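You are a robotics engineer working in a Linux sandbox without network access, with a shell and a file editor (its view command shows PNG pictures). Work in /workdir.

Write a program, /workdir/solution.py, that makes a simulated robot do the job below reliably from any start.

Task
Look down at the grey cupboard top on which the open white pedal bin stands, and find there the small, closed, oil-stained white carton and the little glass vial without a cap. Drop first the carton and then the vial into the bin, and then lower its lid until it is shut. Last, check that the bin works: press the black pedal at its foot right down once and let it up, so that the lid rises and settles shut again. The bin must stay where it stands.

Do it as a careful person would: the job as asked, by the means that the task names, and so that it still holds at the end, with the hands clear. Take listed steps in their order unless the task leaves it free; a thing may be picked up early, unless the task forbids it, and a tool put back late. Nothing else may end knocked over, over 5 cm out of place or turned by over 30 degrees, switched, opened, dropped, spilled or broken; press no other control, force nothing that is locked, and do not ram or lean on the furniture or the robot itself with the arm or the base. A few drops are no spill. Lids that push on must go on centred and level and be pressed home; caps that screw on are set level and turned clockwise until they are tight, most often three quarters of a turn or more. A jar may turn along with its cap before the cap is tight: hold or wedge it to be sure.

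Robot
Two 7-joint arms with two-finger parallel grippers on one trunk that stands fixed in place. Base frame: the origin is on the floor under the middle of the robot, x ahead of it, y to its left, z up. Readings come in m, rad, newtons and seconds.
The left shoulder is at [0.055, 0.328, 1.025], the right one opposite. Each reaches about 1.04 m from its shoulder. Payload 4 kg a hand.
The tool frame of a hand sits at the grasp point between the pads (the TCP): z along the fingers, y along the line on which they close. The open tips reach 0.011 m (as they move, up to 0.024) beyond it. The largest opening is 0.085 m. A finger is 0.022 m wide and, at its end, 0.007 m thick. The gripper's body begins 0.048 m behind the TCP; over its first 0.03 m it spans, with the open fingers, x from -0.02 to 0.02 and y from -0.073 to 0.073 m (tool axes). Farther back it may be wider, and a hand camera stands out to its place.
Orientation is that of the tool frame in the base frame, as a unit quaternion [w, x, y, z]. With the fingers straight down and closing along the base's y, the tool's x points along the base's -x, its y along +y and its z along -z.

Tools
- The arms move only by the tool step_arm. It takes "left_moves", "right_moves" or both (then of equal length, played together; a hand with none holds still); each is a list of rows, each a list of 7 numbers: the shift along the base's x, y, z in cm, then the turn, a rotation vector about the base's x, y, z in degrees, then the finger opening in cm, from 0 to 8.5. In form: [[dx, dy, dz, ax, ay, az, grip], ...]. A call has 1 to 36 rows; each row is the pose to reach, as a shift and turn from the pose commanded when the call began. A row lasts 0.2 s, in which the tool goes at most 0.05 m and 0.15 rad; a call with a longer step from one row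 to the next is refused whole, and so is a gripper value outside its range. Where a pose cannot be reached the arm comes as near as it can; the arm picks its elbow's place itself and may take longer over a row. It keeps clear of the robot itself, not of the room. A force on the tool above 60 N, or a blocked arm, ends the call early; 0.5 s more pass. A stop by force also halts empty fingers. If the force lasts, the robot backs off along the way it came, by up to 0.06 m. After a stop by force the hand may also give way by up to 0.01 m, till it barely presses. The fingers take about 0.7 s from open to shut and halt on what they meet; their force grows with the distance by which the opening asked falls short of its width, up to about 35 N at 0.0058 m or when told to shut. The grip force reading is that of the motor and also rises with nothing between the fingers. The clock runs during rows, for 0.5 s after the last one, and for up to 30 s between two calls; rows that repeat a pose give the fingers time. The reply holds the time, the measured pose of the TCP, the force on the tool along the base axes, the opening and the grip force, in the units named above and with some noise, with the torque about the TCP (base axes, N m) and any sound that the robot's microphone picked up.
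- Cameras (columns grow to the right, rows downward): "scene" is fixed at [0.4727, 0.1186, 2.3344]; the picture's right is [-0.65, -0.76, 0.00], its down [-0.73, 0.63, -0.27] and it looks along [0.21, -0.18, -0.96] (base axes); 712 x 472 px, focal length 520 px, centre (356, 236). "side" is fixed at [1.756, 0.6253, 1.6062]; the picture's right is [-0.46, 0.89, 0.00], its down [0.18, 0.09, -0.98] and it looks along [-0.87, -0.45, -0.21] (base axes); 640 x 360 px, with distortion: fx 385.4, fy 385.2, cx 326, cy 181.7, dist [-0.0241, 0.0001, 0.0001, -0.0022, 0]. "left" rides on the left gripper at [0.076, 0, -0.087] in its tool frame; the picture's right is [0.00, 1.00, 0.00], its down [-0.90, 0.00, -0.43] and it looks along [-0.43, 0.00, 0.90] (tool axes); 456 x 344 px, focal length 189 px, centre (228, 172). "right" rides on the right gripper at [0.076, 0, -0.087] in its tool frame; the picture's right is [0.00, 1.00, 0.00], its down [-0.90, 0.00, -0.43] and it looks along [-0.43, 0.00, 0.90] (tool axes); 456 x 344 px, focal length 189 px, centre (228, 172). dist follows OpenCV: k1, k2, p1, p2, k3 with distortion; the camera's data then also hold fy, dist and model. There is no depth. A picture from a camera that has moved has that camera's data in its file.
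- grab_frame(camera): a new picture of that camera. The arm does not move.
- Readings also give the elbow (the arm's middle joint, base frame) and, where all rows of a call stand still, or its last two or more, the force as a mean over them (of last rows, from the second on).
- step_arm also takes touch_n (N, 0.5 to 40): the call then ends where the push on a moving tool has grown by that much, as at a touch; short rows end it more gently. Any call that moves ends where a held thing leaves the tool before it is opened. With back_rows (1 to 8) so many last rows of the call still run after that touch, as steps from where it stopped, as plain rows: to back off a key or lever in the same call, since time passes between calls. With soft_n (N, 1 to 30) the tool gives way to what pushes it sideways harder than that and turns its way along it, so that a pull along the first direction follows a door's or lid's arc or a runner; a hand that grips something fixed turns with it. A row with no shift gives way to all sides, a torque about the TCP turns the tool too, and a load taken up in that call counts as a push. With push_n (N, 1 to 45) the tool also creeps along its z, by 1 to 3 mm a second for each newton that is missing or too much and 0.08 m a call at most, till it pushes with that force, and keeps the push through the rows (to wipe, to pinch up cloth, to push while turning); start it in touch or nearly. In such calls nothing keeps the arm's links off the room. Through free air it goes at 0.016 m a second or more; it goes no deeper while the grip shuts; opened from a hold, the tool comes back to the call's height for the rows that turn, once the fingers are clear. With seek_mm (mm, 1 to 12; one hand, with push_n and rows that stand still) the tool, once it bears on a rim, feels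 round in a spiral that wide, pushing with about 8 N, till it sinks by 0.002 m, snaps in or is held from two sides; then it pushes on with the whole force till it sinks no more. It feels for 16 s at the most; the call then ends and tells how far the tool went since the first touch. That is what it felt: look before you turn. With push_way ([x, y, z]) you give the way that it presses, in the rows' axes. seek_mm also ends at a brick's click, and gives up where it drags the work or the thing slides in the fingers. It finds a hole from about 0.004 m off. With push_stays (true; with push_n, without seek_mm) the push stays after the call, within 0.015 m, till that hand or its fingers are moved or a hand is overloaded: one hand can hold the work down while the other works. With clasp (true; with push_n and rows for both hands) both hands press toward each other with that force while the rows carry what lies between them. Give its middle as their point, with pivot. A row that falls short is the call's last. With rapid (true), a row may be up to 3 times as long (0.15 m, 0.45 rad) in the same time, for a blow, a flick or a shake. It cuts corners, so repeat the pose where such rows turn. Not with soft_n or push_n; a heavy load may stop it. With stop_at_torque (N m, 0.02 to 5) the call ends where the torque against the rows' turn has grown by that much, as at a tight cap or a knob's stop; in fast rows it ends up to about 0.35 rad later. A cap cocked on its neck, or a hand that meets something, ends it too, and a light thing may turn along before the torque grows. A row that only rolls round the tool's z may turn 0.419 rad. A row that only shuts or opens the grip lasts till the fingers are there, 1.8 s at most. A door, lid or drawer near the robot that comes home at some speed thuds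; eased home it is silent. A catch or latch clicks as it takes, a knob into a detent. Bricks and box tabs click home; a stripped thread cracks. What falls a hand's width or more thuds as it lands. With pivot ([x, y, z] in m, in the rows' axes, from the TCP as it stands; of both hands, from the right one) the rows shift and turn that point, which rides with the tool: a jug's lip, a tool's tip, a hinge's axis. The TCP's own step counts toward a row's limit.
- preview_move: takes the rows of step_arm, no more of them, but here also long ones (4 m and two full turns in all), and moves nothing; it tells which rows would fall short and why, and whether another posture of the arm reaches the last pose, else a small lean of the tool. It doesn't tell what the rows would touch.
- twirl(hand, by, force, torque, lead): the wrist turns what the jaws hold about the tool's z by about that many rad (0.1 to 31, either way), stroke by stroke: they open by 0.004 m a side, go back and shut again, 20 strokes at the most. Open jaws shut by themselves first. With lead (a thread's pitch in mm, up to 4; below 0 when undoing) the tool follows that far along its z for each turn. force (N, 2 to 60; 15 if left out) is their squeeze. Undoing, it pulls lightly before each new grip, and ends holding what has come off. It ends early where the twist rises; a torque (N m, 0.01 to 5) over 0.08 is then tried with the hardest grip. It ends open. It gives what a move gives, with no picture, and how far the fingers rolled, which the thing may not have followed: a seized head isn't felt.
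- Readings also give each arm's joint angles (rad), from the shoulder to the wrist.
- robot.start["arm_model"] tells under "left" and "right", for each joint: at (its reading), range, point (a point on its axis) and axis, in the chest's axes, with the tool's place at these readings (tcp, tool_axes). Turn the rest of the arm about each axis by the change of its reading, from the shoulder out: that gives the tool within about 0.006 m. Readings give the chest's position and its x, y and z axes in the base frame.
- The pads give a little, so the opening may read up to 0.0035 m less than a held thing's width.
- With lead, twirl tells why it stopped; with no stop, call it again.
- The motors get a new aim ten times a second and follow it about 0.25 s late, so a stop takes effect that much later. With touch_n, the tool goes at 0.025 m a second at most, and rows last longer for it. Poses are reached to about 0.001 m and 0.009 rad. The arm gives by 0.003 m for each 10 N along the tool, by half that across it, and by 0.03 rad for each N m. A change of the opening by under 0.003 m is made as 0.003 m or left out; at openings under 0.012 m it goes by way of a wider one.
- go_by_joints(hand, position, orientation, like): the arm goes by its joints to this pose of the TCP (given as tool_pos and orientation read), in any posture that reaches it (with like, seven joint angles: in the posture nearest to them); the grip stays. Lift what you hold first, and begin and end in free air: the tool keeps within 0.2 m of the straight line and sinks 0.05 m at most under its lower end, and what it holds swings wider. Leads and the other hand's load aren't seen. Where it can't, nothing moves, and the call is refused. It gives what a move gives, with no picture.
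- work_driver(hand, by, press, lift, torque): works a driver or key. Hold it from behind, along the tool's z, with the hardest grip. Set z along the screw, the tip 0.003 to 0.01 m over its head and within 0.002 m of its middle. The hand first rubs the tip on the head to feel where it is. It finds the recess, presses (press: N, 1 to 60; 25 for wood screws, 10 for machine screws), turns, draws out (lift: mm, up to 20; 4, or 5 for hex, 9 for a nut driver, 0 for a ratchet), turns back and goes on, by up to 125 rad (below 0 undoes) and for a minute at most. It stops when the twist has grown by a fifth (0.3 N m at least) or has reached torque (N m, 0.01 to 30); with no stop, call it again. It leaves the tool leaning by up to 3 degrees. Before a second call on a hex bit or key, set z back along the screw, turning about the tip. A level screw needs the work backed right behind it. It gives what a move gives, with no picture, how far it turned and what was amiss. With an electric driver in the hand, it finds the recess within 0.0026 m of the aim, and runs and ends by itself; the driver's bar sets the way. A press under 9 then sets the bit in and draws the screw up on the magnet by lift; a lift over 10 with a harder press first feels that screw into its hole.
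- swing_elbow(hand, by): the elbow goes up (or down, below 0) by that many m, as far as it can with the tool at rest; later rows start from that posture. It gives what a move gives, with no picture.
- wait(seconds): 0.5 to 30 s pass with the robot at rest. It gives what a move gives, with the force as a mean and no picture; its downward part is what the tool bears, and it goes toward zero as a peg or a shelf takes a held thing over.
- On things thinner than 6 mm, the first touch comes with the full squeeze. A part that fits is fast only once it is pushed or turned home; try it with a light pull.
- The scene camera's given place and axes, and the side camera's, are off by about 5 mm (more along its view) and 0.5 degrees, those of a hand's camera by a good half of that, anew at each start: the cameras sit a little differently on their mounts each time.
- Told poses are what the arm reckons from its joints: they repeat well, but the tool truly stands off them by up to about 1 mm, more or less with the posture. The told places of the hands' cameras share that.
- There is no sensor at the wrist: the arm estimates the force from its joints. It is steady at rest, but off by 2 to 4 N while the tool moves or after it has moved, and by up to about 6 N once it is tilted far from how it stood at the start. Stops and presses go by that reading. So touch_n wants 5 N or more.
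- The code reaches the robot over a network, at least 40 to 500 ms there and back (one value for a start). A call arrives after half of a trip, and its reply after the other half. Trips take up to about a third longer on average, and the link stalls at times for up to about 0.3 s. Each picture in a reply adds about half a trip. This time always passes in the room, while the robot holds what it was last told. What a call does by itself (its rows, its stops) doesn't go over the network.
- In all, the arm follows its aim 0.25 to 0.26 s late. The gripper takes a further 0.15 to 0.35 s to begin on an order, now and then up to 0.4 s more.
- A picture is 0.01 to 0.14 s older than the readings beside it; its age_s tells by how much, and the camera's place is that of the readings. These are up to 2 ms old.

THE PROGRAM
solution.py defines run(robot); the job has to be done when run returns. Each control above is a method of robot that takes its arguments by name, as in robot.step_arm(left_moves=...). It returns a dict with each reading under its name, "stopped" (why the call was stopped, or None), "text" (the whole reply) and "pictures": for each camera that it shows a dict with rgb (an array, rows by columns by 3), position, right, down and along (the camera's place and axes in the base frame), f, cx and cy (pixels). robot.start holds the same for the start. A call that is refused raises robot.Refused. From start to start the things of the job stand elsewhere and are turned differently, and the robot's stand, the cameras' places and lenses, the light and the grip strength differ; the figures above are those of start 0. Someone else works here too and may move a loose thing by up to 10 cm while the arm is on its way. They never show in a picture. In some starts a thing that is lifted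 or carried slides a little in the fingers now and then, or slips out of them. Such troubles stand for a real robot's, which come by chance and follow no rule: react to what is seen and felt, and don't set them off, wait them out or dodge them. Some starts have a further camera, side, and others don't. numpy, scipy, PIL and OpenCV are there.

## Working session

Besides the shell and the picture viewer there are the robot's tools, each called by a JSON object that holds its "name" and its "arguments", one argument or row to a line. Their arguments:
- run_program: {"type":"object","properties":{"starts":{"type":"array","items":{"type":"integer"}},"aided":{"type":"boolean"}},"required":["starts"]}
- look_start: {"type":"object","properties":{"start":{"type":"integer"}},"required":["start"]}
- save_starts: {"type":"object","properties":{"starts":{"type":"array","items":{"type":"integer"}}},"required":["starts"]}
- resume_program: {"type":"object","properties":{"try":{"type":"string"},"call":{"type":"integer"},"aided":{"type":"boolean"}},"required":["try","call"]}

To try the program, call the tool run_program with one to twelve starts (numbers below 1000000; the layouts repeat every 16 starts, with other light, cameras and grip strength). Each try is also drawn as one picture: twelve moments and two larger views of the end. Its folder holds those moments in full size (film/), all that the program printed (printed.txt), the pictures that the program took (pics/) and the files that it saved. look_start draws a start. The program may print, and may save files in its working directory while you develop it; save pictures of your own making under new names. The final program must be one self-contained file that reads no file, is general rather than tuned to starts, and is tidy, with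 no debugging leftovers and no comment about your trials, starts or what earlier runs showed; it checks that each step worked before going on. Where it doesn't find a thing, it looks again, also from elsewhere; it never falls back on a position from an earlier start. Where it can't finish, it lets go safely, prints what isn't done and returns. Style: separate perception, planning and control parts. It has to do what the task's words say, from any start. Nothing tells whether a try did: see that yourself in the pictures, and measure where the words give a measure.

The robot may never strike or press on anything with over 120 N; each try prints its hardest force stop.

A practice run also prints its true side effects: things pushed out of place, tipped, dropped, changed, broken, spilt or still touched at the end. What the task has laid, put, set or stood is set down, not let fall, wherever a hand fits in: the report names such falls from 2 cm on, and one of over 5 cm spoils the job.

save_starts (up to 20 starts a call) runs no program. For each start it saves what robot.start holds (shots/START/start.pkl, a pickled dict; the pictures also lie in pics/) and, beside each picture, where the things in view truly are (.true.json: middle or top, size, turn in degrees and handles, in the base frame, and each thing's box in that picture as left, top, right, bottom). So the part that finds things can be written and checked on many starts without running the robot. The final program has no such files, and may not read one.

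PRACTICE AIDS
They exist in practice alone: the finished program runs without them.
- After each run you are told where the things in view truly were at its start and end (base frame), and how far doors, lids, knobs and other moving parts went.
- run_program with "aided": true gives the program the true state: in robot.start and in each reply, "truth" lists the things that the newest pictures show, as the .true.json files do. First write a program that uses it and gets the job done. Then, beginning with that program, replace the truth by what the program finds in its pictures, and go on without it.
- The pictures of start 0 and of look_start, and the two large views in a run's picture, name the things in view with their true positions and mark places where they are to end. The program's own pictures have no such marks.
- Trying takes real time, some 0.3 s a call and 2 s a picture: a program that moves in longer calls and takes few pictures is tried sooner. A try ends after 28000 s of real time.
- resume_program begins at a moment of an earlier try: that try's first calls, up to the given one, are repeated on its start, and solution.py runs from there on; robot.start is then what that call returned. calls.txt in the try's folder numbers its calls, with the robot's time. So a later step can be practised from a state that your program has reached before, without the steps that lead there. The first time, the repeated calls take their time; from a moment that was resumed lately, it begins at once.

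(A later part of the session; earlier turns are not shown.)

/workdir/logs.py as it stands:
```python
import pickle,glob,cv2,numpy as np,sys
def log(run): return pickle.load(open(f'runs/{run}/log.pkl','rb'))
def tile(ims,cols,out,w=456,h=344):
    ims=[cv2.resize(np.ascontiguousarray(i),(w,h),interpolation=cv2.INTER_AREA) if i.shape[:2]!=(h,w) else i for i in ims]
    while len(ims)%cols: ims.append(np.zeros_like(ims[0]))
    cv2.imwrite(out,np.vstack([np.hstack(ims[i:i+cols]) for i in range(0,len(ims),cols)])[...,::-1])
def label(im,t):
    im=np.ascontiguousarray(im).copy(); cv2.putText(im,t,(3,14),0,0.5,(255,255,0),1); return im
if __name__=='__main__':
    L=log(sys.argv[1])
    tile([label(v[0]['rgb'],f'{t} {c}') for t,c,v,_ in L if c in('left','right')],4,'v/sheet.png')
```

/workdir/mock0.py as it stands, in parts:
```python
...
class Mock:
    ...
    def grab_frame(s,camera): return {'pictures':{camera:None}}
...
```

{"name": "run_program", "arguments": {
  "starts": [200,201,202,203,204,205,206,207,208,209,210,211],
  "aided": false
}}

```text
start 200: the program ran to its end; ended at 334 s after 122 calls; force stops 0; side effects: none; picture: runs/030_start200/film.png
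truly, at the start (base frame, m): oil-stained carton middle [0.613, 0.313, 0.88], turned 113.0 degrees; bin top [0.679, -0.07, 0.884], turned -135.0 degrees; capless vial middle [0.632, -0.391, 0.877], turned -175.0 degrees; pedal bin lid middle [0.784, -0.175, 1.334], turned to 94.0 degrees (shut 0.0, open 94.0); pedal middle [0.573, 0.036, 0.899], turned to -0.0 degrees (shut 0.0, open 6.0); carton lid middle [0.613, 0.313, 0.902], turned to -0.0 degrees (shut 0.0, open 165.0); pedal bin middle [0.679, -0.07, 1.032], turned -135.0 degrees
truly, at the end (base frame, m): oil-stained carton middle [0.721, -0.103, 0.904], turned 66.0 degrees; bin top [0.679, -0.07, 0.884], turned -135.0 degrees; pedal bin lid middle [0.678, -0.069, 1.223], turned to -0.0 degrees (shut 0.0, open 94.0); pedal middle [0.573, 0.036, 0.899], turned to -0.0 degrees (shut 0.0, open 6.0)
truly, parts that move: pedal bin lid turns from 0 (shut) to 94 (open) degrees: 94 at the start, -0 to 94 on the way, -0 at the end; pedal turns from 0 (shut) to 6 (open) degrees: -0 at the start, -0 to 6.5 on the way, -0 at the end; carton lid turns from 0 (shut) to 165 (open) degrees: -0 at the start, -0 to -0 on the way, -0 at the end; sample box lid turns from 0 (shut) to 115 (open) degrees: -0 at the start, -0 to -0 on the way, -0 at the end
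The job is done.

start 201: the program ran to its end; ended at 404 s after 143 calls; force stops 0; side effects: none; picture: runs/030_start201/film.png
truly, at the start (base frame, m): oil-stained carton middle [0.579, 0.329, 0.88], turned -20.0 degrees; capless vial middle [0.62, -0.394, 0.877], turned 41.0 degrees; pedal bin lid middle [0.768, -0.125, 1.334], turned to 94.0 degrees (shut 0.0, open 94.0); pedal middle [0.557, 0.086, 0.899], turned to -0.0 degrees (shut 0.0, open 6.0); carton lid middle [0.579, 0.329, 0.902], turned to -0.0 degrees (shut 0.0, open 165.0)
truly, at the end (base frame, m): oil-stained carton middle [0.684, -0.071, 0.903], turned -105.0 degrees; bin top [0.663, -0.02, 0.884], turned -135.0 degrees; pedal bin lid middle [0.662, -0.019, 1.223], turned to -0.0 degrees (shut 0.0, open 94.0); pedal middle [0.557, 0.086, 0.899], turned to -0.0 degrees (shut 0.0, open 6.0)
truly, parts that move: pedal bin lid turns from 0 (shut) to 94 (open) degrees: 94 at the start, -0 to 94 on the way, -0 at the end; pedal turns from 0 (shut) to 6 (open) degrees: -0 at the start, -0 to 6.5 on the way, -0 at the end; carton lid turns from 0 (shut) to 165 (open) degrees: -0 at the start, -0 to 2.7 on the way, 1.2 at the end; left supply cupboard door turns from 0 (shut) to 105 (open) degrees: 0 at the start, 0 to 0 on the way, 0 at the end; rear dust flap turns from 0 (shut) to 150 (open) degrees: -0 at the start, -0 to -0 on the way, 0 at the end; sample box lid turns from 0 (shut) to 115 (open) degrees: -0 at the start, -0 to -0 on the way, -0 at the end
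The job is done.

start 202: the program ran to its end; ended at 362 s after 120 calls; force stops 0; side effects: none; picture: runs/030_start202/film.png
truly, at the start (base frame, m): oil-stained carton middle [0.656, 0.25, 0.88], turned -153.0 degrees; bin top [0.68, -0.012, 0.884], turned -135.0 degrees; capless vial middle [0.601, -0.289, 0.877], turned -92.0 degrees; pedal bin lid middle [0.785, -0.117, 1.334], turned to 94.0 degrees (shut 0.0, open 94.0); pedal middle [0.574, 0.094, 0.899], turned to -0.0 degrees (shut 0.0, open 6.0); carton lid middle [0.656, 0.25, 0.902], turned to -0.0 degrees (shut 0.0, open 165.0)
truly, at the end (base frame, m): capless vial middle [0.774, 0.032, 0.891], turned 17.0 degrees; pedal bin lid middle [0.679, -0.011, 1.223], turned to -0.0 degrees (shut 0.0, open 94.0); pedal middle [0.574, 0.094, 0.899], turned to -0.0 degrees (shut 0.0, open 6.0); spray bottle trigger middle [0.42, -0.828, 1.045], turned to -0.0 degrees (shut 0.0, open 20.0)
truly, parts that move: pedal bin lid turns from 0 (shut) to 94 (open) degrees: 94 at the start, -0 to 94 on the way, -0 at the end; pedal turns from 0 (shut) to 6 (open) degrees: -0 at the start, -0 to 6.5 on the way, -0 at the end; carton lid turns from 0 (shut) to 165 (open) degrees: -0 at the start, -0 to -0 on the way, -0 at the end; spray bottle trigger turns from 0 (shut) to 20 (open) degrees: -0 at the start, -0 to -0 on the way, -0 at the end; sample box lid turns from 0 (shut) to 115 (open) degrees: -0 at the start, -0 to -0 on the way, -0 at the end
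The job is done.

start 203: the program ran to its end; ended at 565 s after 206 calls; force stops 0; side effects: none; picture: runs/030_start203/film.png
truly, at the start (base frame, m): oil-stained carton middle [0.877, -0.13, 0.88], turned 27.0 degrees; bin top [0.703, -0.378, 0.884], turned 180.0 degrees; capless vial middle [0.506, -0.472, 0.877], turned 175.0 degrees; pedal bin lid middle [0.703, -0.526, 1.334], turned to 94.0 degrees (shut 0.0, open 94.0); pedal middle [0.703, -0.228, 0.899], turned to -0.0 degrees (shut 0.0, open 6.0); pedal bin middle [0.703, -0.378, 1.032], turned 180.0 degrees
truly, at the end (base frame, m): oil-stained carton middle [0.755, -0.376, 0.904], turned -92.0 degrees; pedal bin lid middle [0.703, -0.377, 1.223], turned to -0.0 degrees (shut 0.0, open 94.0); pedal middle [0.703, -0.228, 0.899], turned to -0.0 degrees (shut 0.0, open 6.0)
truly, parts that move: pedal bin lid turns from 0 (shut) to 94 (open) degrees: 94 at the start, -0 to 94 on the way, -0 at the end; pedal turns from 0 (shut) to 6 (open) degrees: -0 at the start, -0 to 6.5 on the way, -0 at the end; carton lid turns from 0 (shut) to 165 (open) degrees: -0 at the start, -0 to 0.1 on the way, -0 at the end; rear dust flap turns from 0 (shut) to 150 (open) degrees: -0 at the start, -0 to -0 on the way, -0 at the end; left supply cupboard door turns from 0 (shut) to 105 (open) degrees: 0 at the start, 0 to 0 on the way, 0 at the end
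The job is done.

start 204: the program ran to its end; ended at 332 s after 128 calls; force stops 0; side effects: none; picture: runs/030_start204/film.png
truly, at the start (base frame, m): oil-stained carton middle [0.649, 0.278, 0.88], turned -60.0 degrees; capless vial middle [0.645, -0.342, 0.877], turned -20.0 degrees; pedal bin lid middle [0.785, -0.15, 1.334], turned to 94.0 degrees (shut 0.0, open 94.0); pedal middle [0.574, 0.061, 0.899], turned to -0.0 degrees (shut 0.0, open 6.0); carton lid middle [0.649, 0.278, 0.902], turned to -0.0 degrees (shut 0.0, open 165.0)
truly, at the end (base frame, m): oil-stained carton middle [0.722, -0.049, 0.904], turned -108.0 degrees; bin top [0.68, -0.045, 0.884], turned -135.0 degrees; pedal bin lid middle [0.679, -0.044, 1.223], turned to -0.0 degrees (shut 0.0, open 94.0); pedal middle [0.574, 0.061, 0.899], turned to -0.0 degrees (shut 0.0, open 6.0)
truly, parts that move: pedal bin lid turns from 0 (shut) to 94 (open) degrees: 94 at the start, -0 to 94 on the way, -0 at the end; pedal turns from 0 (shut) to 6 (open) degrees: -0 at the start, -0 to 6.5 on the way, -0 at the end; carton lid turns from 0 (shut) to 165 (open) degrees: -0 at the start, -0 to 6.9 on the way, -0 at the end
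The job is done.

start 205: the program ran to its end; ended at 218 s after 78 calls; force stops 0; side effects: none; picture: runs/030_start205/film.png
truly, at the start (base frame, m): oil-stained carton middle [0.661, 0.691, 0.88], turned -97.0 degrees; capless vial middle [0.674, -0.048, 0.877], turned -162.0 degrees; pedal bin lid middle [0.815, 0.175, 1.334], turned to 94.0 degrees (shut 0.0, open 94.0); pedal middle [0.604, 0.386, 0.899], turned to -0.0 degrees (shut 0.0, open 6.0); spray bottle trigger middle [0.52, -0.628, 1.045], turned to -0.0 degrees (shut 0.0, open 20.0); sponge middle [0.52, -0.518, 0.836]; spray bottle middle [0.52, -0.665, 0.955], turned -90.0 degrees
truly, at the end (base frame, m): oil-stained carton middle [0.712, 0.292, 0.904], turned -59.0 degrees; bin top [0.71, 0.28, 0.884], turned -135.0 degrees; capless vial middle [0.729, 0.373, 0.891], turned 172.0 degrees; pedal bin lid middle [0.815, 0.175, 1.334], turned to 94.0 degrees (shut 0.0, open 94.0); pedal middle [0.604, 0.386, 0.899], turned to -0.0 degrees (shut 0.0, open 6.0); spray bottle trigger middle [0.52, -0.628, 1.045], turned to -0.0 degrees (shut 0.0, open 20.0)
truly, parts that move: pedal bin lid turns from 0 (shut) to 94 (open) degrees: 94 at the start, 94 to 94 on the way, 94 at the end; pedal turns from 0 (shut) to 6 (open) degrees: -0 at the start, -0 to -0 on the way, -0 at the end; spray bottle trigger turns from 0 (shut) to 20 (open) degrees: -0 at the start, -0 to -0 on the way, -0 at the end; carton lid turns from 0 (shut) to 165 (open) degrees: -0 at the start, -0 to -0 on the way, -0 at the end; sample box lid turns from 0 (shut) to 115 (open) degrees: -0 at the start, -0 to -0 on the way, -0 at the end
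Stopped, as there is no free way to the lid. Not done: lower its lid, check its pedal, clear the hands.

start 206: the program ran to its end; ended at 322 s after 123 calls; force stops 0; side effects: none; picture: runs/030_start206/film.png
truly, at the start (base frame, m): oil-stained carton middle [0.699, 0.396, 0.88], turned -136.0 degrees; bin top [0.72, -0.07, 0.884], turned -135.0 degrees; capless vial middle [0.688, -0.423, 0.877], turned 0.0 degrees; pedal bin lid middle [0.825, -0.175, 1.334], turned to 94.0 degrees (shut 0.0, open 94.0); pedal middle [0.614, 0.036, 0.899], turned to -0.0 degrees (shut 0.0, open 6.0); carton lid middle [0.699, 0.396, 0.902], turned to -0.0 degrees (shut 0.0, open 165.0)
truly, at the end (base frame, m): oil-stained carton middle [0.766, -0.091, 0.904], turned -121.0 degrees; pedal bin lid middle [0.719, -0.069, 1.223], turned to -0.0 degrees (shut 0.0, open 94.0); pedal middle [0.614, 0.036, 0.899], turned to -0.0 degrees (shut 0.0, open 6.0)
truly, parts that move: pedal bin lid turns from 0 (shut) to 94 (open) degrees: 94 at the start, -0 to 94 on the way, -0 at the end; pedal turns from 0 (shut) to 6 (open) degrees: -0 at the start, -0 to 6.5 on the way, -0 at the end; carton lid turns from 0 (shut) to 165 (open) degrees: -0 at the start, -0 to -0 on the way, -0 at the end; sample box lid turns from 0 (shut) to 115 (open) degrees: -0 at the start, -0 to -0 on the way, -0 at the end
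The job is done.

start 207: the program ran to its end; ended at 357 s after 120 calls; force stops 0; side effects: none; picture: runs/030_start207/film.png
truly, at the start (base frame, m): oil-stained carton middle [0.551, 0.416, 0.88], turned 128.0 degrees; bin top [0.63, 0.136, 0.884], turned -135.0 degrees; capless vial middle [0.585, -0.144, 0.877], turned 76.0 degrees; pedal bin lid middle [0.735, 0.031, 1.334], turned to 94.0 degrees (shut 0.0, open 94.0); pedal middle [0.524, 0.242, 0.899], turned to -0.0 degrees (shut 0.0, open 6.0); carton lid middle [0.551, 0.416, 0.902], turned to -0.0 degrees (shut 0.0, open 165.0); sample box lid middle [0.608, -0.45, 0.868], turned to -0.0 degrees (shut 0.0, open 115.0); sponge middle [0.37, -0.568, 0.836]; pedal bin middle [0.63, 0.136, 1.032], turned -135.0 degrees; lidded sample box middle [0.61, -0.45, 0.843], turned -94.0 degrees; flip-off cap middle [0.59, -0.595, 0.856], turned -90.0 degrees; spray bottle middle [0.37, -0.715, 0.955], turned -90.0 degrees; green-capped vial middle [0.59, -0.595, 0.837], turned -90.0 degrees
truly, at the end (base frame, m): bin top [0.63, 0.136, 0.884], turned -135.0 degrees; capless vial middle [0.548, 0.13, 0.891], turned 128.0 degrees; pedal bin lid middle [0.63, 0.137, 1.223], turned to -0.0 degrees (shut 0.0, open 94.0); pedal middle [0.524, 0.242, 0.899], turned to -0.0 degrees (shut 0.0, open 6.0); spray bottle trigger middle [0.37, -0.678, 1.045], turned to -0.0 degrees (shut 0.0, open 20.0); spray bottle middle [0.37, -0.715, 0.955], turned -90.0 degrees
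truly, parts that move: pedal bin lid turns from 0 (shut) to 94 (open) degrees: 94 at the start, -0 to 94 on the way, -0 at the end; pedal turns from 0 (shut) to 6 (open) degrees: -0 at the start, -0 to 6.5 on the way, -0 at the end; carton lid turns from 0 (shut) to 165 (open) degrees: -0 at the start, -0 to -0 on the way, -0 at the end; sample box lid turns from 0 (shut) to 115 (open) degrees: -0 at the start, -0 to -0 on the way, -0 at the end; spray bottle trigger turns from 0 (shut) to 20 (open) degrees: -0 at the start, -0 to -0 on the way, -0 at the end
The job is done.

start 208: the program ran to its end; ended at 333 s after 118 calls; force stops 0; side effects: none; picture: runs/030_start208/film.png
truly, at the start (base frame, m): oil-stained carton middle [0.62, 0.297, 0.88], turned 140.0 degrees; bin top [0.692, -0.02, 0.884], turned -135.0 degrees; capless vial middle [0.65, -0.382, 0.877], turned 141.0 degrees; pedal bin lid middle [0.797, -0.125, 1.334], turned to 94.0 degrees (shut 0.0, open 94.0); pedal middle [0.586, 0.086, 0.899], turned to -0.0 degrees (shut 0.0, open 6.0); carton lid middle [0.62, 0.297, 0.902], turned to -0.0 degrees (shut 0.0, open 165.0)
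truly, at the end (base frame, m): oil-stained carton middle [0.734, 0.006, 0.903], turned 119.0 degrees; bin top [0.692, -0.02, 0.884], turned -135.0 degrees; pedal bin lid middle [0.691, -0.019, 1.223], turned to -0.0 degrees (shut 0.0, open 94.0); pedal middle [0.586, 0.086, 0.899], turned to -0.0 degrees (shut 0.0, open 6.0)
truly, parts that move: pedal bin lid turns from 0 (shut) to 94 (open) degrees: 94 at the start, -0 to 94 on the way, -0 at the end; pedal turns from 0 (shut) to 6 (open) degrees: -0 at the start, -0 to 6.5 on the way, -0 at the end; carton lid turns from 0 (shut) to 165 (open) degrees: -0 at the start, -0 to 2.2 on the way, 1.9 at the end; sample box lid turns from 0 (shut) to 115 (open) degrees: -0 at the start, -0 to -0 on the way, -0 at the end
The job is done.

start 209: the program ran to its end; ended at 328 s after 125 calls; force stops 0; side effects: none; picture: runs/030_start209/film.png
truly, at the start (base frame, m): oil-stained carton middle [0.606, -0.112, 0.88], turned 74.0 degrees; capless vial middle [0.619, -0.713, 0.877], turned -113.0 degrees; pedal bin lid middle [0.785, -0.465, 1.334], turned to 94.0 degrees (shut 0.0, open 94.0); pedal middle [0.574, -0.254, 0.899], turned to -0.0 degrees (shut 0.0, open 6.0); pedal bin middle [0.68, -0.36, 1.032], turned -135.0 degrees; carton lid middle [0.606, -0.112, 0.902], turned to -0.0 degrees (shut 0.0, open 165.0)
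truly, at the end (base frame, m): oil-stained carton middle [0.718, -0.354, 0.904], turned 87.0 degrees; pedal bin lid middle [0.679, -0.359, 1.223], turned to -0.0 degrees (shut 0.0, open 94.0); pedal middle [0.574, -0.254, 0.899], turned to -0.0 degrees (shut 0.0, open 6.0)
truly, parts that move: pedal bin lid turns from 0 (shut) to 94 (open) degrees: 94 at the start, -0 to 94 on the way, -0 at the end; pedal turns from 0 (shut) to 6 (open) degrees: -0 at the start, -0 to 6.5 on the way, -0 at the end; carton lid turns from 0 (shut) to 165 (open) degrees: -0 at the start, -0 to -0 on the way, -0 at the end; sample box lid turns from 0 (shut) to 115 (open) degrees: -0 at the start, -0 to -0 on the way, -0 at the end
The job is done.

start 210: the program ran to its end; ended at 497 s after 191 calls; force stops 0; side effects: none; picture: runs/030_start210/film.png
truly, at the start (base frame, m): oil-stained carton middle [0.585, 0.474, 0.88], turned 59.0 degrees; bin top [0.635, 0.08, 0.884], turned -135.0 degrees; capless vial middle [0.595, -0.211, 0.877], turned -83.0 degrees; pedal bin lid middle [0.74, -0.025, 1.334], turned to 94.0 degrees (shut 0.0, open 94.0); pedal middle [0.529, 0.186, 0.899], turned to -0.0 degrees (shut 0.0, open 6.0); carton lid middle [0.585, 0.474, 0.902], turned to -0.0 degrees (shut 0.0, open 165.0); pedal bin middle [0.635, 0.08, 1.032], turned -135.0 degrees
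truly, at the end (base frame, m): pedal bin lid middle [0.675, 0.056, 1.223], turned to -0.0 degrees (shut 0.0, open 94.0); pedal middle [0.549, 0.136, 0.899], turned to -0.0 degrees (shut 0.0, open 6.0); spray bottle trigger middle [0.52, -0.828, 1.045], turned to -0.0 degrees (shut 0.0, open 20.0)
truly, parts that move: pedal bin lid turns from 0 (shut) to 94 (open) degrees: 94 at the start, -0 to 94 on the way, -0 at the end; pedal turns from 0 (shut) to 6 (open) degrees: -0 at the start, -0 to 6.5 on the way, -0 at the end; carton lid turns from 0 (shut) to 165 (open) degrees: -0 at the start, -0 to 0.1 on the way, -0 at the end; spray bottle trigger turns from 0 (shut) to 20 (open) degrees: -0 at the start, -0 to -0 on the way, -0 at the end; sample box lid turns from 0 (shut) to 115 (open) degrees: -0 at the start, -0 to -0 on the way, -0 at the end
The job is done.

start 211: the program ran to its end; ended at 323 s after 122 calls; force stops 0; side effects: none; picture: runs/030_start211/film.png
truly, at the start (base frame, m): oil-stained carton middle [0.609, 0.379, 0.88], turned 143.0 degrees; capless vial middle [0.664, -0.311, 0.877], turned -65.0 degrees; pedal bin lid middle [0.785, -0.181, 1.334], turned to 94.0 degrees (shut 0.0, open 94.0); pedal middle [0.574, 0.03, 0.899], turned to -0.0 degrees (shut 0.0, open 6.0); carton lid middle [0.609, 0.379, 0.902], turned to -0.0 degrees (shut 0.0, open 165.0); pedal bin middle [0.68, -0.076, 1.032], turned -135.0 degrees
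truly, at the end (base frame, m): oil-stained carton middle [0.73, -0.059, 0.904], turned 86.0 degrees; bin top [0.68, -0.076, 0.884], turned -135.0 degrees; pedal bin lid middle [0.679, -0.075, 1.223], turned to -0.0 degrees (shut 0.0, open 94.0); pedal middle [0.574, 0.03, 0.899], turned to -0.0 degrees (shut 0.0, open 6.0)
truly, parts that move: pedal bin lid turns from 0 (shut) to 94 (open) degrees: 94 at the start, -0 to 94 on the way, -0 at the end; pedal turns from 0 (shut) to 6 (open) degrees: -0 at the start, -0 to 6.5 on the way, -0 at the end; carton lid turns from 0 (shut) to 165 (open) degrees: -0 at the start, -0 to -0 on the way, -0 at the end; sample box lid turns from 0 (shut) to 115 (open) degrees: -0 at the start, -0 to -0 on the way, -0 at the end
The job is done.
```

View /workdir/runs/030_start210/film.png

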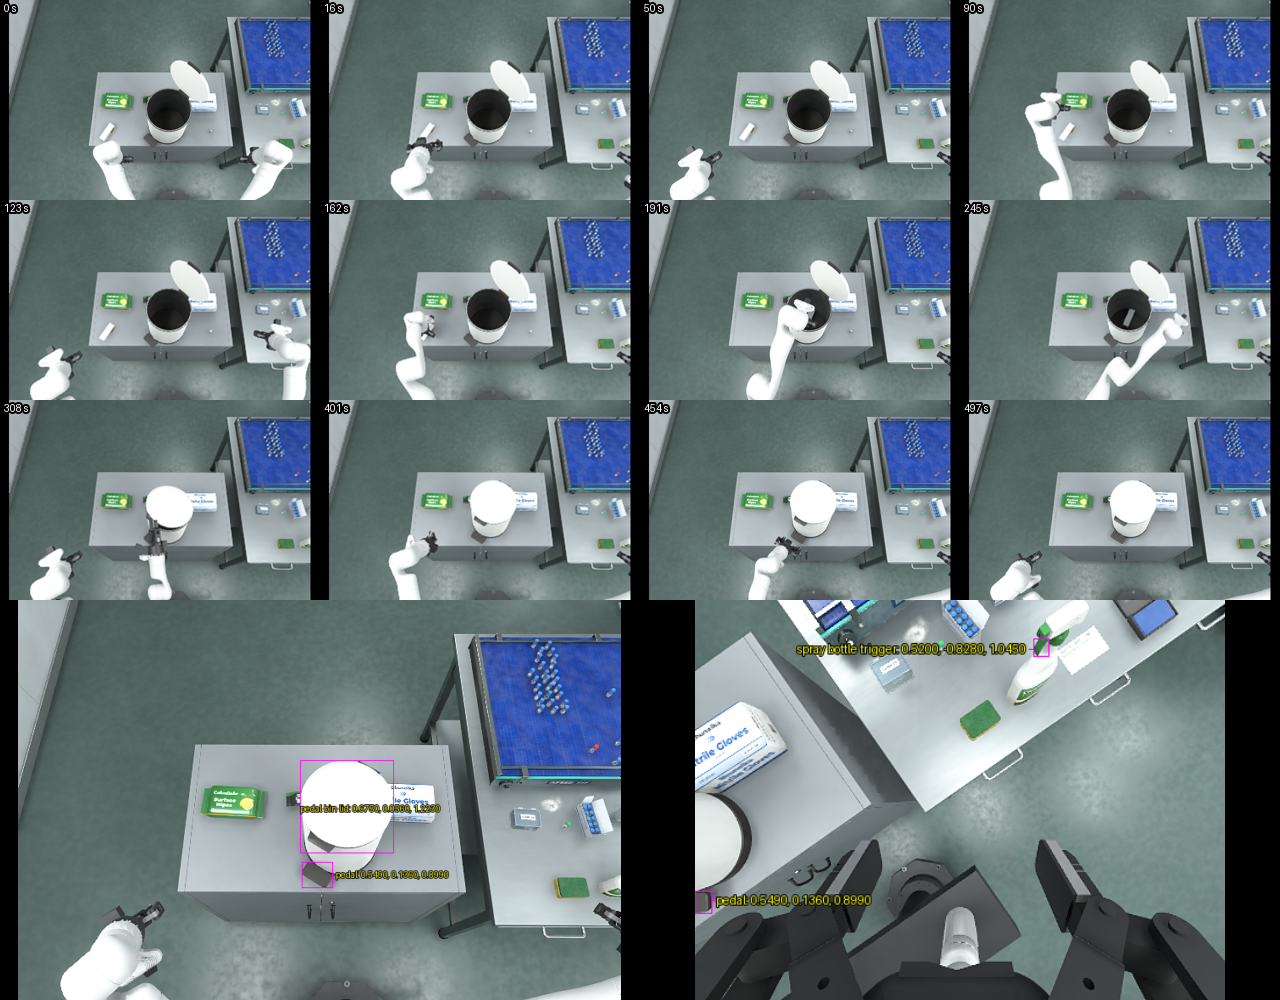

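View /workdir/runs/030_start205/film.png

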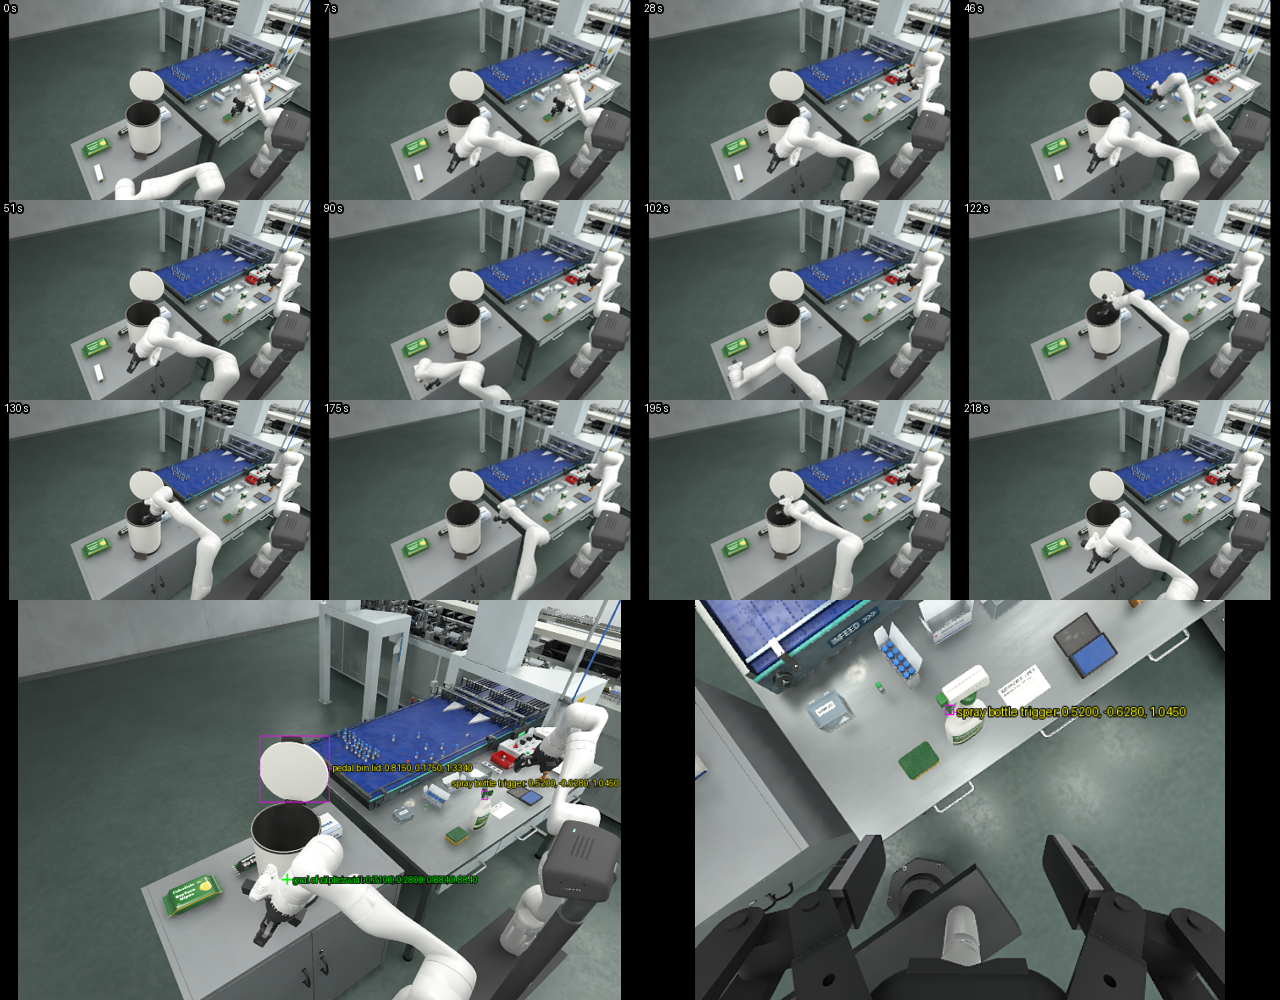

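```bash
cd /workdir; cp solution.py sol_clean_v2.py; ls runs/030_start210 runs/030_start210/pics | grep -v json | tr '\n' ' '; echo; cut -c1-110 runs/030_start210/calls.txt | head -12; wc runs/030_start210/calls.txt; cat runs/030_start210/pics/003_scene.json | head -c 600
```

```text
runs/030_start210: calls.txt film film.png pics printed.txt solution.py  runs/030_start210/pics: 000_left.png 000_right.png 000_scene.png 000_side.png 001_left.png 002_right.png 003_scene.png 004_side.png 011_left.png 015_left.png 018_left.png 019_right.png 024_right.png 027_right.png 029_scene.png 030_side.png 031_scene.png 035_left.png 043_right.png 050_left.png 054_left.png 061_right.png 063_right.png 070_left.png 072_left.png 075_scene.png 076_side.png 077_left.png 079_left.png 102_left.png 103_scene.png 107_left.png 110_scene.png 111_side.png 112_left.png 114_left.png 129_left.png 137_scene.png 138_side.png 146_scene.png 147_side.png 153_scene.png 154_side.png 157_scene.png 158_side.png 168_scene.png 169_side.png 179_left.png 180_right.png 181_scene.png 182_side.png 183_left.png 186_left.png 188_left.png 189_right.png 194_right.png 196_right.png 198_scene.png 199_side.png 202_scene.png 203_side.png 210_scene.png 211_side.png 221_scene.png 222_side.png 
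1 0.1 s grab_frame
2 0.3 s grab_frame
3 0.6 s grab_frame
4 0.8 s grab_frame
5 6.0 s go_by_joints
6 8.3 s go_by_joints
7 11.2 s go_by_joints
8 13.1 s go_by_joints
9 13.2 s grab_frame
10 16.5 s go_by_joints
11 18.3 s go_by_joints
12 18.4 s grab_frame
 191  764 4235 runs/030_start210/calls.txt
{"position": [0.2305, 0.1271, 2.3309], "right": [0.0018, -1.0, 0.0], "down": [-0.9252, -0.0017, -0.3795], "along": [0.3795, 0.0007, -0.9252], "f": 524.5, "cx": 356.0, "cy": 236.0, "age_s": 0.108}
```

```bash
cd /workdir; sed -n 105,150p runs/030_start210/calls.txt | tr '\n' ';'; python3 - <<'E'
import cv2,numpy as np
from logs import tile,label
d='runs/030_start210/pics/'
ims=[]
for n in ('137_scene','146_scene','153_scene','157_scene','168_scene'):
    im=cv2.imread(d+n+'.png')[...,::-1]; ims.append(label(cv2.resize(im[130:400,270:540].copy(),(300,300)),n))
for n in ('138_side','147_side','154_side','158_side','169_side'):
    im=cv2.imread(d+n+'.png')[...,::-1]; ims.append(label(cv2.resize(im[30:330,170:470].copy(),(300,300)),n))
tile(ims,5,'v/a.png',300,300)
E
ls runs/030_start210/film
```

```text
105 276.1 s go_by_joints;106 277.8 s go_by_joints;107 282.1 s go_by_joints;108 285.0 s go_by_joints;109 287.8 s go_by_joints;110 290.5 s go_by_joints;111 290.6 s grab_frame;112 290.9 s grab_frame;113 292.8 s step_arm;114 303.0 s step_arm;115 307.6 s step_arm;116 311.4 s step_arm;117 318.2 s step_arm;118 320.3 s step_arm;119 320.4 s grab_frame;120 320.7 s grab_frame;121 333.8 s go_by_joints;122 336.0 s go_by_joints;123 345.4 s go_by_joints;124 347.0 s step_arm;125 347.1 s grab_frame;126 347.3 s grab_frame;127 355.8 s go_by_joints;128 359.0 s go_by_joints;129 359.1 s grab_frame;130 359.3 s grab_frame;131 361.8 s step_arm;132 367.4 s step_arm;133 370.9 s step_arm;134 371.9 s step_arm;135 372.9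 s step_arm;136 373.9 s step_arm;137 374.9 s step_arm;138 375.9 s step_arm;139 376.9 s step_arm;140 377.0 s grab_frame;141 377.2 s grab_frame;142 381.9 s step_arm;143 385.3 s step_arm;144 392.7 s step_arm;145 394.5 s step_arm;146 396.1 s step_arm;147 401.2 s go_by_joints;148 404.4 s go_by_joints;149 406.7 s step_arm;150 406.8 s grab_frame;00_0s.png
01_16s.png
02_50s.png
03_90s.png
04_123s.png
05_162s.png
06_191s.png
07_245s.png
08_308s.png
09_401s.png
10_454s.png
11_497s.png
```

View /workdir/v/a.png

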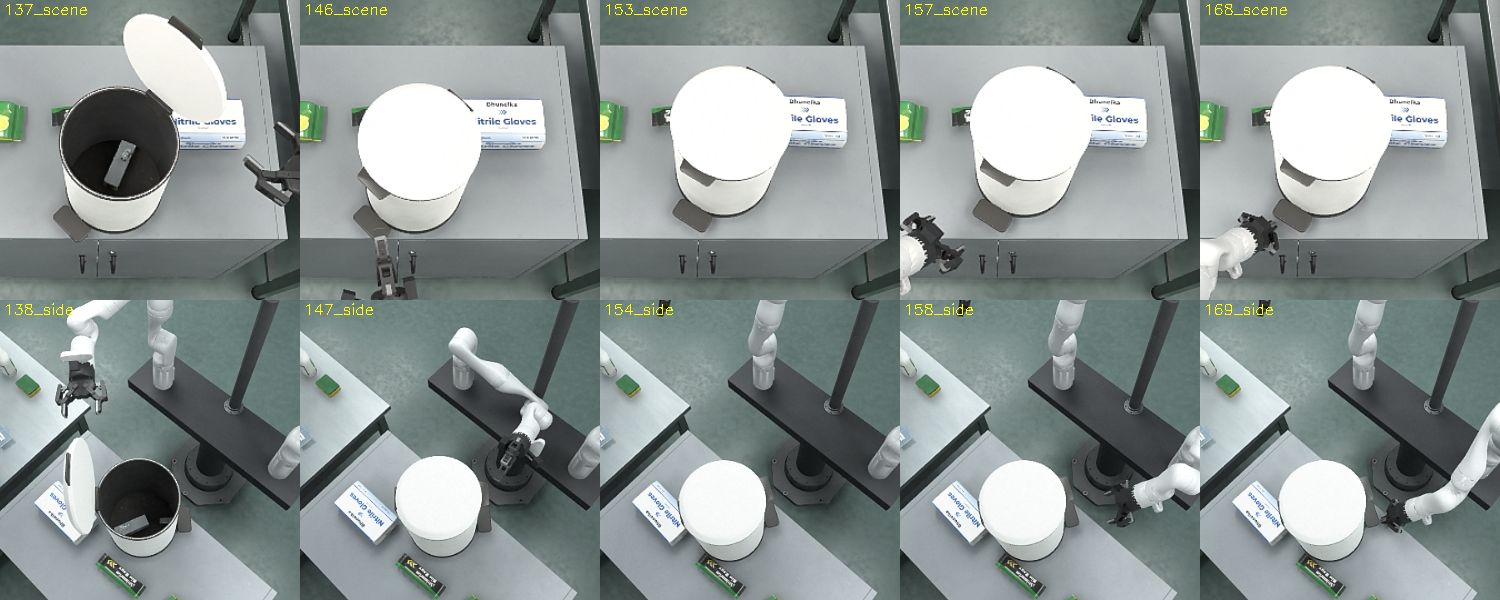

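```bash
cd /workdir; cat > probe.py <<'E'
import numpy as np
def run(robot):
    s=robot.start
    print(list(s.keys()))
    for k in s:
        if k.startswith('right') or k in('stopped','heard','clock','text'): print(k,s[k] if k!='text' else s[k][:700])
    r=robot.grab_frame(camera='scene')
    for t in r.get('truth',[]):
        if 'pedal' in t['name']: print(t['name'],t['centre'])
E
cp probe.py solution.py
```

```text
(no output)
```

{"name": "resume_program", "arguments": {
  "try": "030_start210",
  "call": 120,
  "aided": true
}}

```text
start 210: the program ran to its end; ended at 321 s after 1 calls; force stops 0; side effects: none; picture: runs/031_start210/film.png
truly, at the start (base frame, m): oil-stained carton middle [0.585, 0.474, 0.88], turned 59.0 degrees; bin top [0.635, 0.08, 0.884], turned -135.0 degrees; capless vial middle [0.595, -0.211, 0.877], turned -83.0 degrees; pedal bin lid middle [0.74, -0.025, 1.334], turned to 94.0 degrees (shut 0.0, open 94.0); pedal middle [0.529, 0.186, 0.899], turned to -0.0 degrees (shut 0.0, open 6.0); carton lid middle [0.585, 0.474, 0.902], turned to -0.0 degrees (shut 0.0, open 165.0); pedal bin middle [0.635, 0.08, 1.032], turned -135.0 degrees
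truly, at the end (base frame, m): oil-stained carton middle [0.677, 0.067, 0.904], turned 66.0 degrees; pedal bin lid middle [0.634, 0.081, 1.223], turned to -0.0 degrees (shut 0.0, open 94.0); pedal middle [0.529, 0.186, 0.899], turned to -0.0 degrees (shut 0.0, open 6.0); pedal bin middle [0.635, 0.08, 1.032], turned -135.0 degrees; carton lid middle [0.677, 0.067, 0.926], turned to -0.0 degrees (shut 0.0, open 165.0)
truly, parts that move: pedal bin lid turns from 0 (shut) to 94 (open) degrees: 94 at the start, -0 to 94 on the way, -0 at the end; pedal turns from 0 (shut) to 6 (open) degrees: -0 at the start, -0 to -0 on the way, -0 at the end; carton lid turns from 0 (shut) to 165 (open) degrees: -0 at the start, -0 to 0.1 on the way, -0 at the end; spray bottle trigger turns from 0 (shut) to 20 (open) degrees: -0 at the start, -0 to -0 on the way, -0 at the end; sample box lid turns from 0 (shut) to 115 (open) degrees: -0 at the start, -0 to -0 on the way, -0 at the end
['stopped', 'text', 'clock', 'left_tool_pos', 'left_orientation', 'left_contact_force', 'left_wrist_torque', 'left_width', 'left_grasp_force', 'left_joint angles', 'left_elbow', 'right_tool_pos', 'right_orientation', 'right_contact_force', 'right_wrist_torque', 'right_width', 'right_grasp_force', 'right_joint angles', 'right_elbow', 'chest position', 'chest axes', 'taken', 'truth', 'pictures', 'arm_model']
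stopped None
text taken
clock 320.7
right_tool_pos [0.4362, 0.1576, 1.1865]
right_orientation [0.532, 0.358, 0.428, 0.637]
right_contact_force [-0.2, -0.4, -0.8]
right_wrist_torque [-0.05, 0.15, 0.2]
right_width 0.0704
right_grasp_force 0.1
right_joint angles [1.794, 2.1, 2.555, 1.871, 1.553, -0.644, -1.857]
right_elbow [-0.0029, 0.026, 0.8088]
pedal bin lid [0.634, 0.081, 1.223]
pedal [0.529, 0.186, 0.899]
pedal bin [0.635, 0.08, 1.032]
```

{"name": "resume_program", "arguments": {
  "try": "030_start210",
  "call": 121,
  "aided": true
}}

```text
start 210: the program ran to its end; ended at 335 s after 1 calls; force stops 0; side effects: none; picture: runs/032_start210/film.png
truly, at the start (base frame, m): oil-stained carton middle [0.585, 0.474, 0.88], turned 59.0 degrees; bin top [0.635, 0.08, 0.884], turned -135.0 degrees; capless vial middle [0.595, -0.211, 0.877], turned -83.0 degrees; pedal bin lid middle [0.74, -0.025, 1.334], turned to 94.0 degrees (shut 0.0, open 94.0); pedal middle [0.529, 0.186, 0.899], turned to -0.0 degrees (shut 0.0, open 6.0); carton lid middle [0.585, 0.474, 0.902], turned to -0.0 degrees (shut 0.0, open 165.0); pedal bin middle [0.635, 0.08, 1.032], turned -135.0 degrees
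truly, at the end (base frame, m): pedal bin lid middle [0.65, 0.069, 1.223], turned to -0.0 degrees (shut 0.0, open 94.0); pedal middle [0.535, 0.163, 0.899], turned to -0.0 degrees (shut 0.0, open 6.0); pedal bin middle [0.651, 0.068, 1.032], turned -129.0 degrees
truly, parts that move: pedal bin lid turns from 0 (shut) to 94 (open) degrees: 94 at the start, -0 to 94 on the way, -0 at the end; pedal turns from 0 (shut) to 6 (open) degrees: -0 at the start, -0 to -0 on the way, -0 at the end; carton lid turns from 0 (shut) to 165 (open) degrees: -0 at the start, -0 to -0 on the way, -0 at the end
['stopped', 'text', 'clock', 'left_tool_pos', 'left_orientation', 'left_contact_force', 'left_wrist_torque', 'left_width', 'left_grasp_force', 'left_joint angles', 'left_elbow', 'right_tool_pos', 'right_orientation', 'right_contact_force', 'right_wrist_torque', 'right_width', 'right_grasp_force', 'right_joint angles', 'right_elbow', 'chest position', 'chest axes', 'truth', 'pictures', 'arm_model']
stopped None
text clock: 334.7
left_tool_pos: [0.3506, 0.5338, 1.3241]
left_orientation: [-0.065, 0.931, 0.293, 0.207]
left_contact_force: [-0.5, 0.2, 1.8]
left_wrist_torque: [-0.07, -0.03, -0.11]
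left_width: 0.0852
left_grasp_force: 0.0
left_joint angles: [0.082, -0.15, 0.52, 1.155, 0.143, 1.679, -0.115]
left_elbow: [0.0011, 0.3408, 1.4408]
right_tool_pos: [0.5146, 0.0291, 1.2675]
right_orientation: [0.457, 0.606, 0.324, 0.565]
right_contact_force: [0.2, 0.6, -1.2]
right_wrist_torque: [-0.02, -0.04, 0.05]
right_width: 0.0704
right_grasp_force: 0.1
right_joint angles: [1.613, 0.454, 0.567, 1.691, 1.56, 1.232, -0.953]
right_elbow: [0.0581, -0.142, 1.4018]
chest position: [0.0, -0.0001, 1.0247]
chest axes: [[1.
clock 334.7
right_tool_pos [0.5146, 0.0291, 1.2675]
right_orientation [0.457, 0.606, 0.324, 0.565]
right_contact_force [0.2, 0.6, -1.2]
right_wrist_torque [-0.02, -0.04, 0.05]
right_width 0.0704
right_grasp_force 0.1
right_joint angles [1.613, 0.454, 0.567, 1.691, 1.56, 1.232, -0.953]
right_elbow [0.0581, -0.142, 1.4018]
pedal bin lid [0.65, 0.069, 1.223]
pedal [0.535, 0.163, 0.899]
pedal bin [0.651, 0.068, 1.032]
```

{"name": "resume_program", "arguments": {
  "try": "030_start210",
  "call": 122,
  "aided": true
}}

```text
start 210: the program ran to its end; ended at 337 s after 1 calls; force stops 0; side effects: none; picture: runs/033_start210/film.png
truly, at the start (base frame, m): oil-stained carton middle [0.585, 0.474, 0.88], turned 59.0 degrees; bin top [0.635, 0.08, 0.884], turned -135.0 degrees; capless vial middle [0.595, -0.211, 0.877], turned -83.0 degrees; pedal bin lid middle [0.74, -0.025, 1.334], turned to 94.0 degrees (shut 0.0, open 94.0); pedal middle [0.529, 0.186, 0.899], turned to -0.0 degrees (shut 0.0, open 6.0); carton lid middle [0.585, 0.474, 0.902], turned to -0.0 degrees (shut 0.0, open 165.0); pedal bin middle [0.635, 0.08, 1.032], turned -135.0 degrees
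truly, at the end (base frame, m): pedal bin lid middle [0.65, 0.069, 1.223], turned to -0.0 degrees (shut 0.0, open 94.0); pedal middle [0.535, 0.163, 0.899], turned to -0.0 degrees (shut 0.0, open 6.0)
truly, parts that move: pedal bin lid turns from 0 (shut) to 94 (open) degrees: 94 at the start, -0 to 94 on the way, -0 at the end; pedal turns from 0 (shut) to 6 (open) degrees: -0 at the start, -0 to -0 on the way, -0 at the end; carton lid turns from 0 (shut) to 165 (open) degrees: -0 at the start, -0 to -0 on the way, -0 at the end
['stopped', 'text', 'clock', 'left_tool_pos', 'left_orientation', 'left_contact_force', 'left_wrist_torque', 'left_width', 'left_grasp_force', 'left_joint angles', 'left_elbow', 'right_tool_pos', 'right_orientation', 'right_contact_force', 'right_wrist_torque', 'right_width', 'right_grasp_force', 'right_joint angles', 'right_elbow', 'chest position', 'chest axes', 'truth', 'pictures', 'arm_model']
stopped None
text clock: 336.9
left_tool_pos: [0.3507, 0.5336, 1.3242]
left_orientation: [-0.065, 0.931, 0.293, 0.207]
left_contact_force: [-0.8, -0.1, 2.4]
left_wrist_torque: [-0.02, -0.08, -0.09]
left_width: 0.0852
left_grasp_force: 0.0
left_joint angles: [0.082, -0.15, 0.52, 1.155, 0.143, 1.679, -0.115]
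left_elbow: [0.0011, 0.3408, 1.4408]
right_tool_pos: [0.5267, -0.1478, 1.3252]
right_orientation: [0.343, 0.798, 0.156, 0.471]
right_contact_force: [1.0, 1.7, -1.6]
right_wrist_torque: [-0.29, 0.19, -0.22]
right_width: 0.0704
right_grasp_force: 0.1
right_joint angles: [1.89, 0.183, 1.11, 1.525, 1.073, 1.225, -0.667]
right_elbow: [0.0431, -0.249, 1.4378]
chest position: [0.0, -0.0002, 1.0247]
chest axes: [[1
clock 336.9
right_tool_pos [0.5267, -0.1478, 1.3252]
right_orientation [0.343, 0.798, 0.156, 0.471]
right_contact_force [1.0, 1.7, -1.6]
right_wrist_torque [-0.29, 0.19, -0.22]
right_width 0.0704
right_grasp_force 0.1
right_joint angles [1.89, 0.183, 1.11, 1.525, 1.073, 1.225, -0.667]
right_elbow [0.0431, -0.249, 1.4378]
pedal bin lid [0.65, 0.069, 1.223]
pedal [0.535, 0.163, 0.899]
```

{"name": "resume_program", "arguments": {
  "try": "030_start210",
  "call": 123,
  "aided": true
}}

```text
start 210: the program ran to its end; ended at 348 s after 1 calls; force stops 0; side effects: none; picture: runs/034_start210/film.png
truly, at the start (base frame, m): oil-stained carton middle [0.585, 0.474, 0.88], turned 59.0 degrees; bin top [0.635, 0.08, 0.884], turned -135.0 degrees; capless vial middle [0.595, -0.211, 0.877], turned -83.0 degrees; pedal bin lid middle [0.74, -0.025, 1.334], turned to 94.0 degrees (shut 0.0, open 94.0); pedal middle [0.529, 0.186, 0.899], turned to -0.0 degrees (shut 0.0, open 6.0); carton lid middle [0.585, 0.474, 0.902], turned to -0.0 degrees (shut 0.0, open 165.0); pedal bin middle [0.635, 0.08, 1.032], turned -135.0 degrees
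truly, at the end (base frame, m): pedal bin lid middle [0.65, 0.069, 1.223], turned to -0.0 degrees (shut 0.0, open 94.0); pedal middle [0.535, 0.163, 0.899], turned to -0.0 degrees (shut 0.0, open 6.0); spray bottle trigger middle [0.52, -0.828, 1.045], turned to -0.0 degrees (shut 0.0, open 20.0)
truly, parts that move: pedal bin lid turns from 0 (shut) to 94 (open) degrees: 94 at the start, -0 to 94 on the way, -0 at the end; pedal turns from 0 (shut) to 6 (open) degrees: -0 at the start, -0 to -0 on the way, -0 at the end; carton lid turns from 0 (shut) to 165 (open) degrees: -0 at the start, -0 to -0 on the way, -0 at the end; spray bottle trigger turns from 0 (shut) to 20 (open) degrees: -0 at the start, -0 to -0 on the way, -0 at the end
['stopped', 'text', 'clock', 'left_tool_pos', 'left_orientation', 'left_contact_force', 'left_wrist_torque', 'left_width', 'left_grasp_force', 'left_joint angles', 'left_elbow', 'right_tool_pos', 'right_orientation', 'right_contact_force', 'right_wrist_torque', 'right_width', 'right_grasp_force', 'right_joint angles', 'right_elbow', 'chest position', 'chest axes', 'truth', 'pictures', 'arm_model']
stopped None
text clock: 347.6
left_tool_pos: [0.3506, 0.5338, 1.3241]
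left_orientation: [-0.065, 0.931, 0.293, 0.207]
left_contact_force: [-0.2, 0.6, 0.4]
left_wrist_torque: [0.1, 0.05, -0.05]
left_width: 0.0852
left_grasp_force: 0.0
left_joint angles: [0.082, -0.15, 0.52, 1.155, 0.143, 1.679, -0.115]
left_elbow: [0.0011, 0.3408, 1.4408]
right_tool_pos: [0.3497, -0.5344, 1.3241]
right_orientation: [0.065, 0.931, -0.293, 0.207]
right_contact_force: [0.7, 0.6, -0.3]
right_wrist_torque: [0.01, 0.14, -0.09]
right_width: 0.0704
right_grasp_force: 0.1
right_joint angles: [1.225, 0.257, 2.403, 1.162, 2.74, -1.761, -2.751]
right_elbow: [0.1131, -0.231, 1.4308]
chest position: [0.0, -0.0001, 1.0247]
chest axes: [[1.0
clock 347.6
right_tool_pos [0.3497, -0.5344, 1.3241]
right_orientation [0.065, 0.931, -0.293, 0.207]
right_contact_force [0.7, 0.6, -0.3]
right_wrist_torque [0.01, 0.14, -0.09]
right_width 0.0704
right_grasp_force 0.1
right_joint angles [1.225, 0.257, 2.403, 1.162, 2.74, -1.761, -2.751]
right_elbow [0.1131, -0.231, 1.4308]
pedal bin lid [0.65, 0.069, 1.223]
pedal [0.535, 0.163, 0.899]
```

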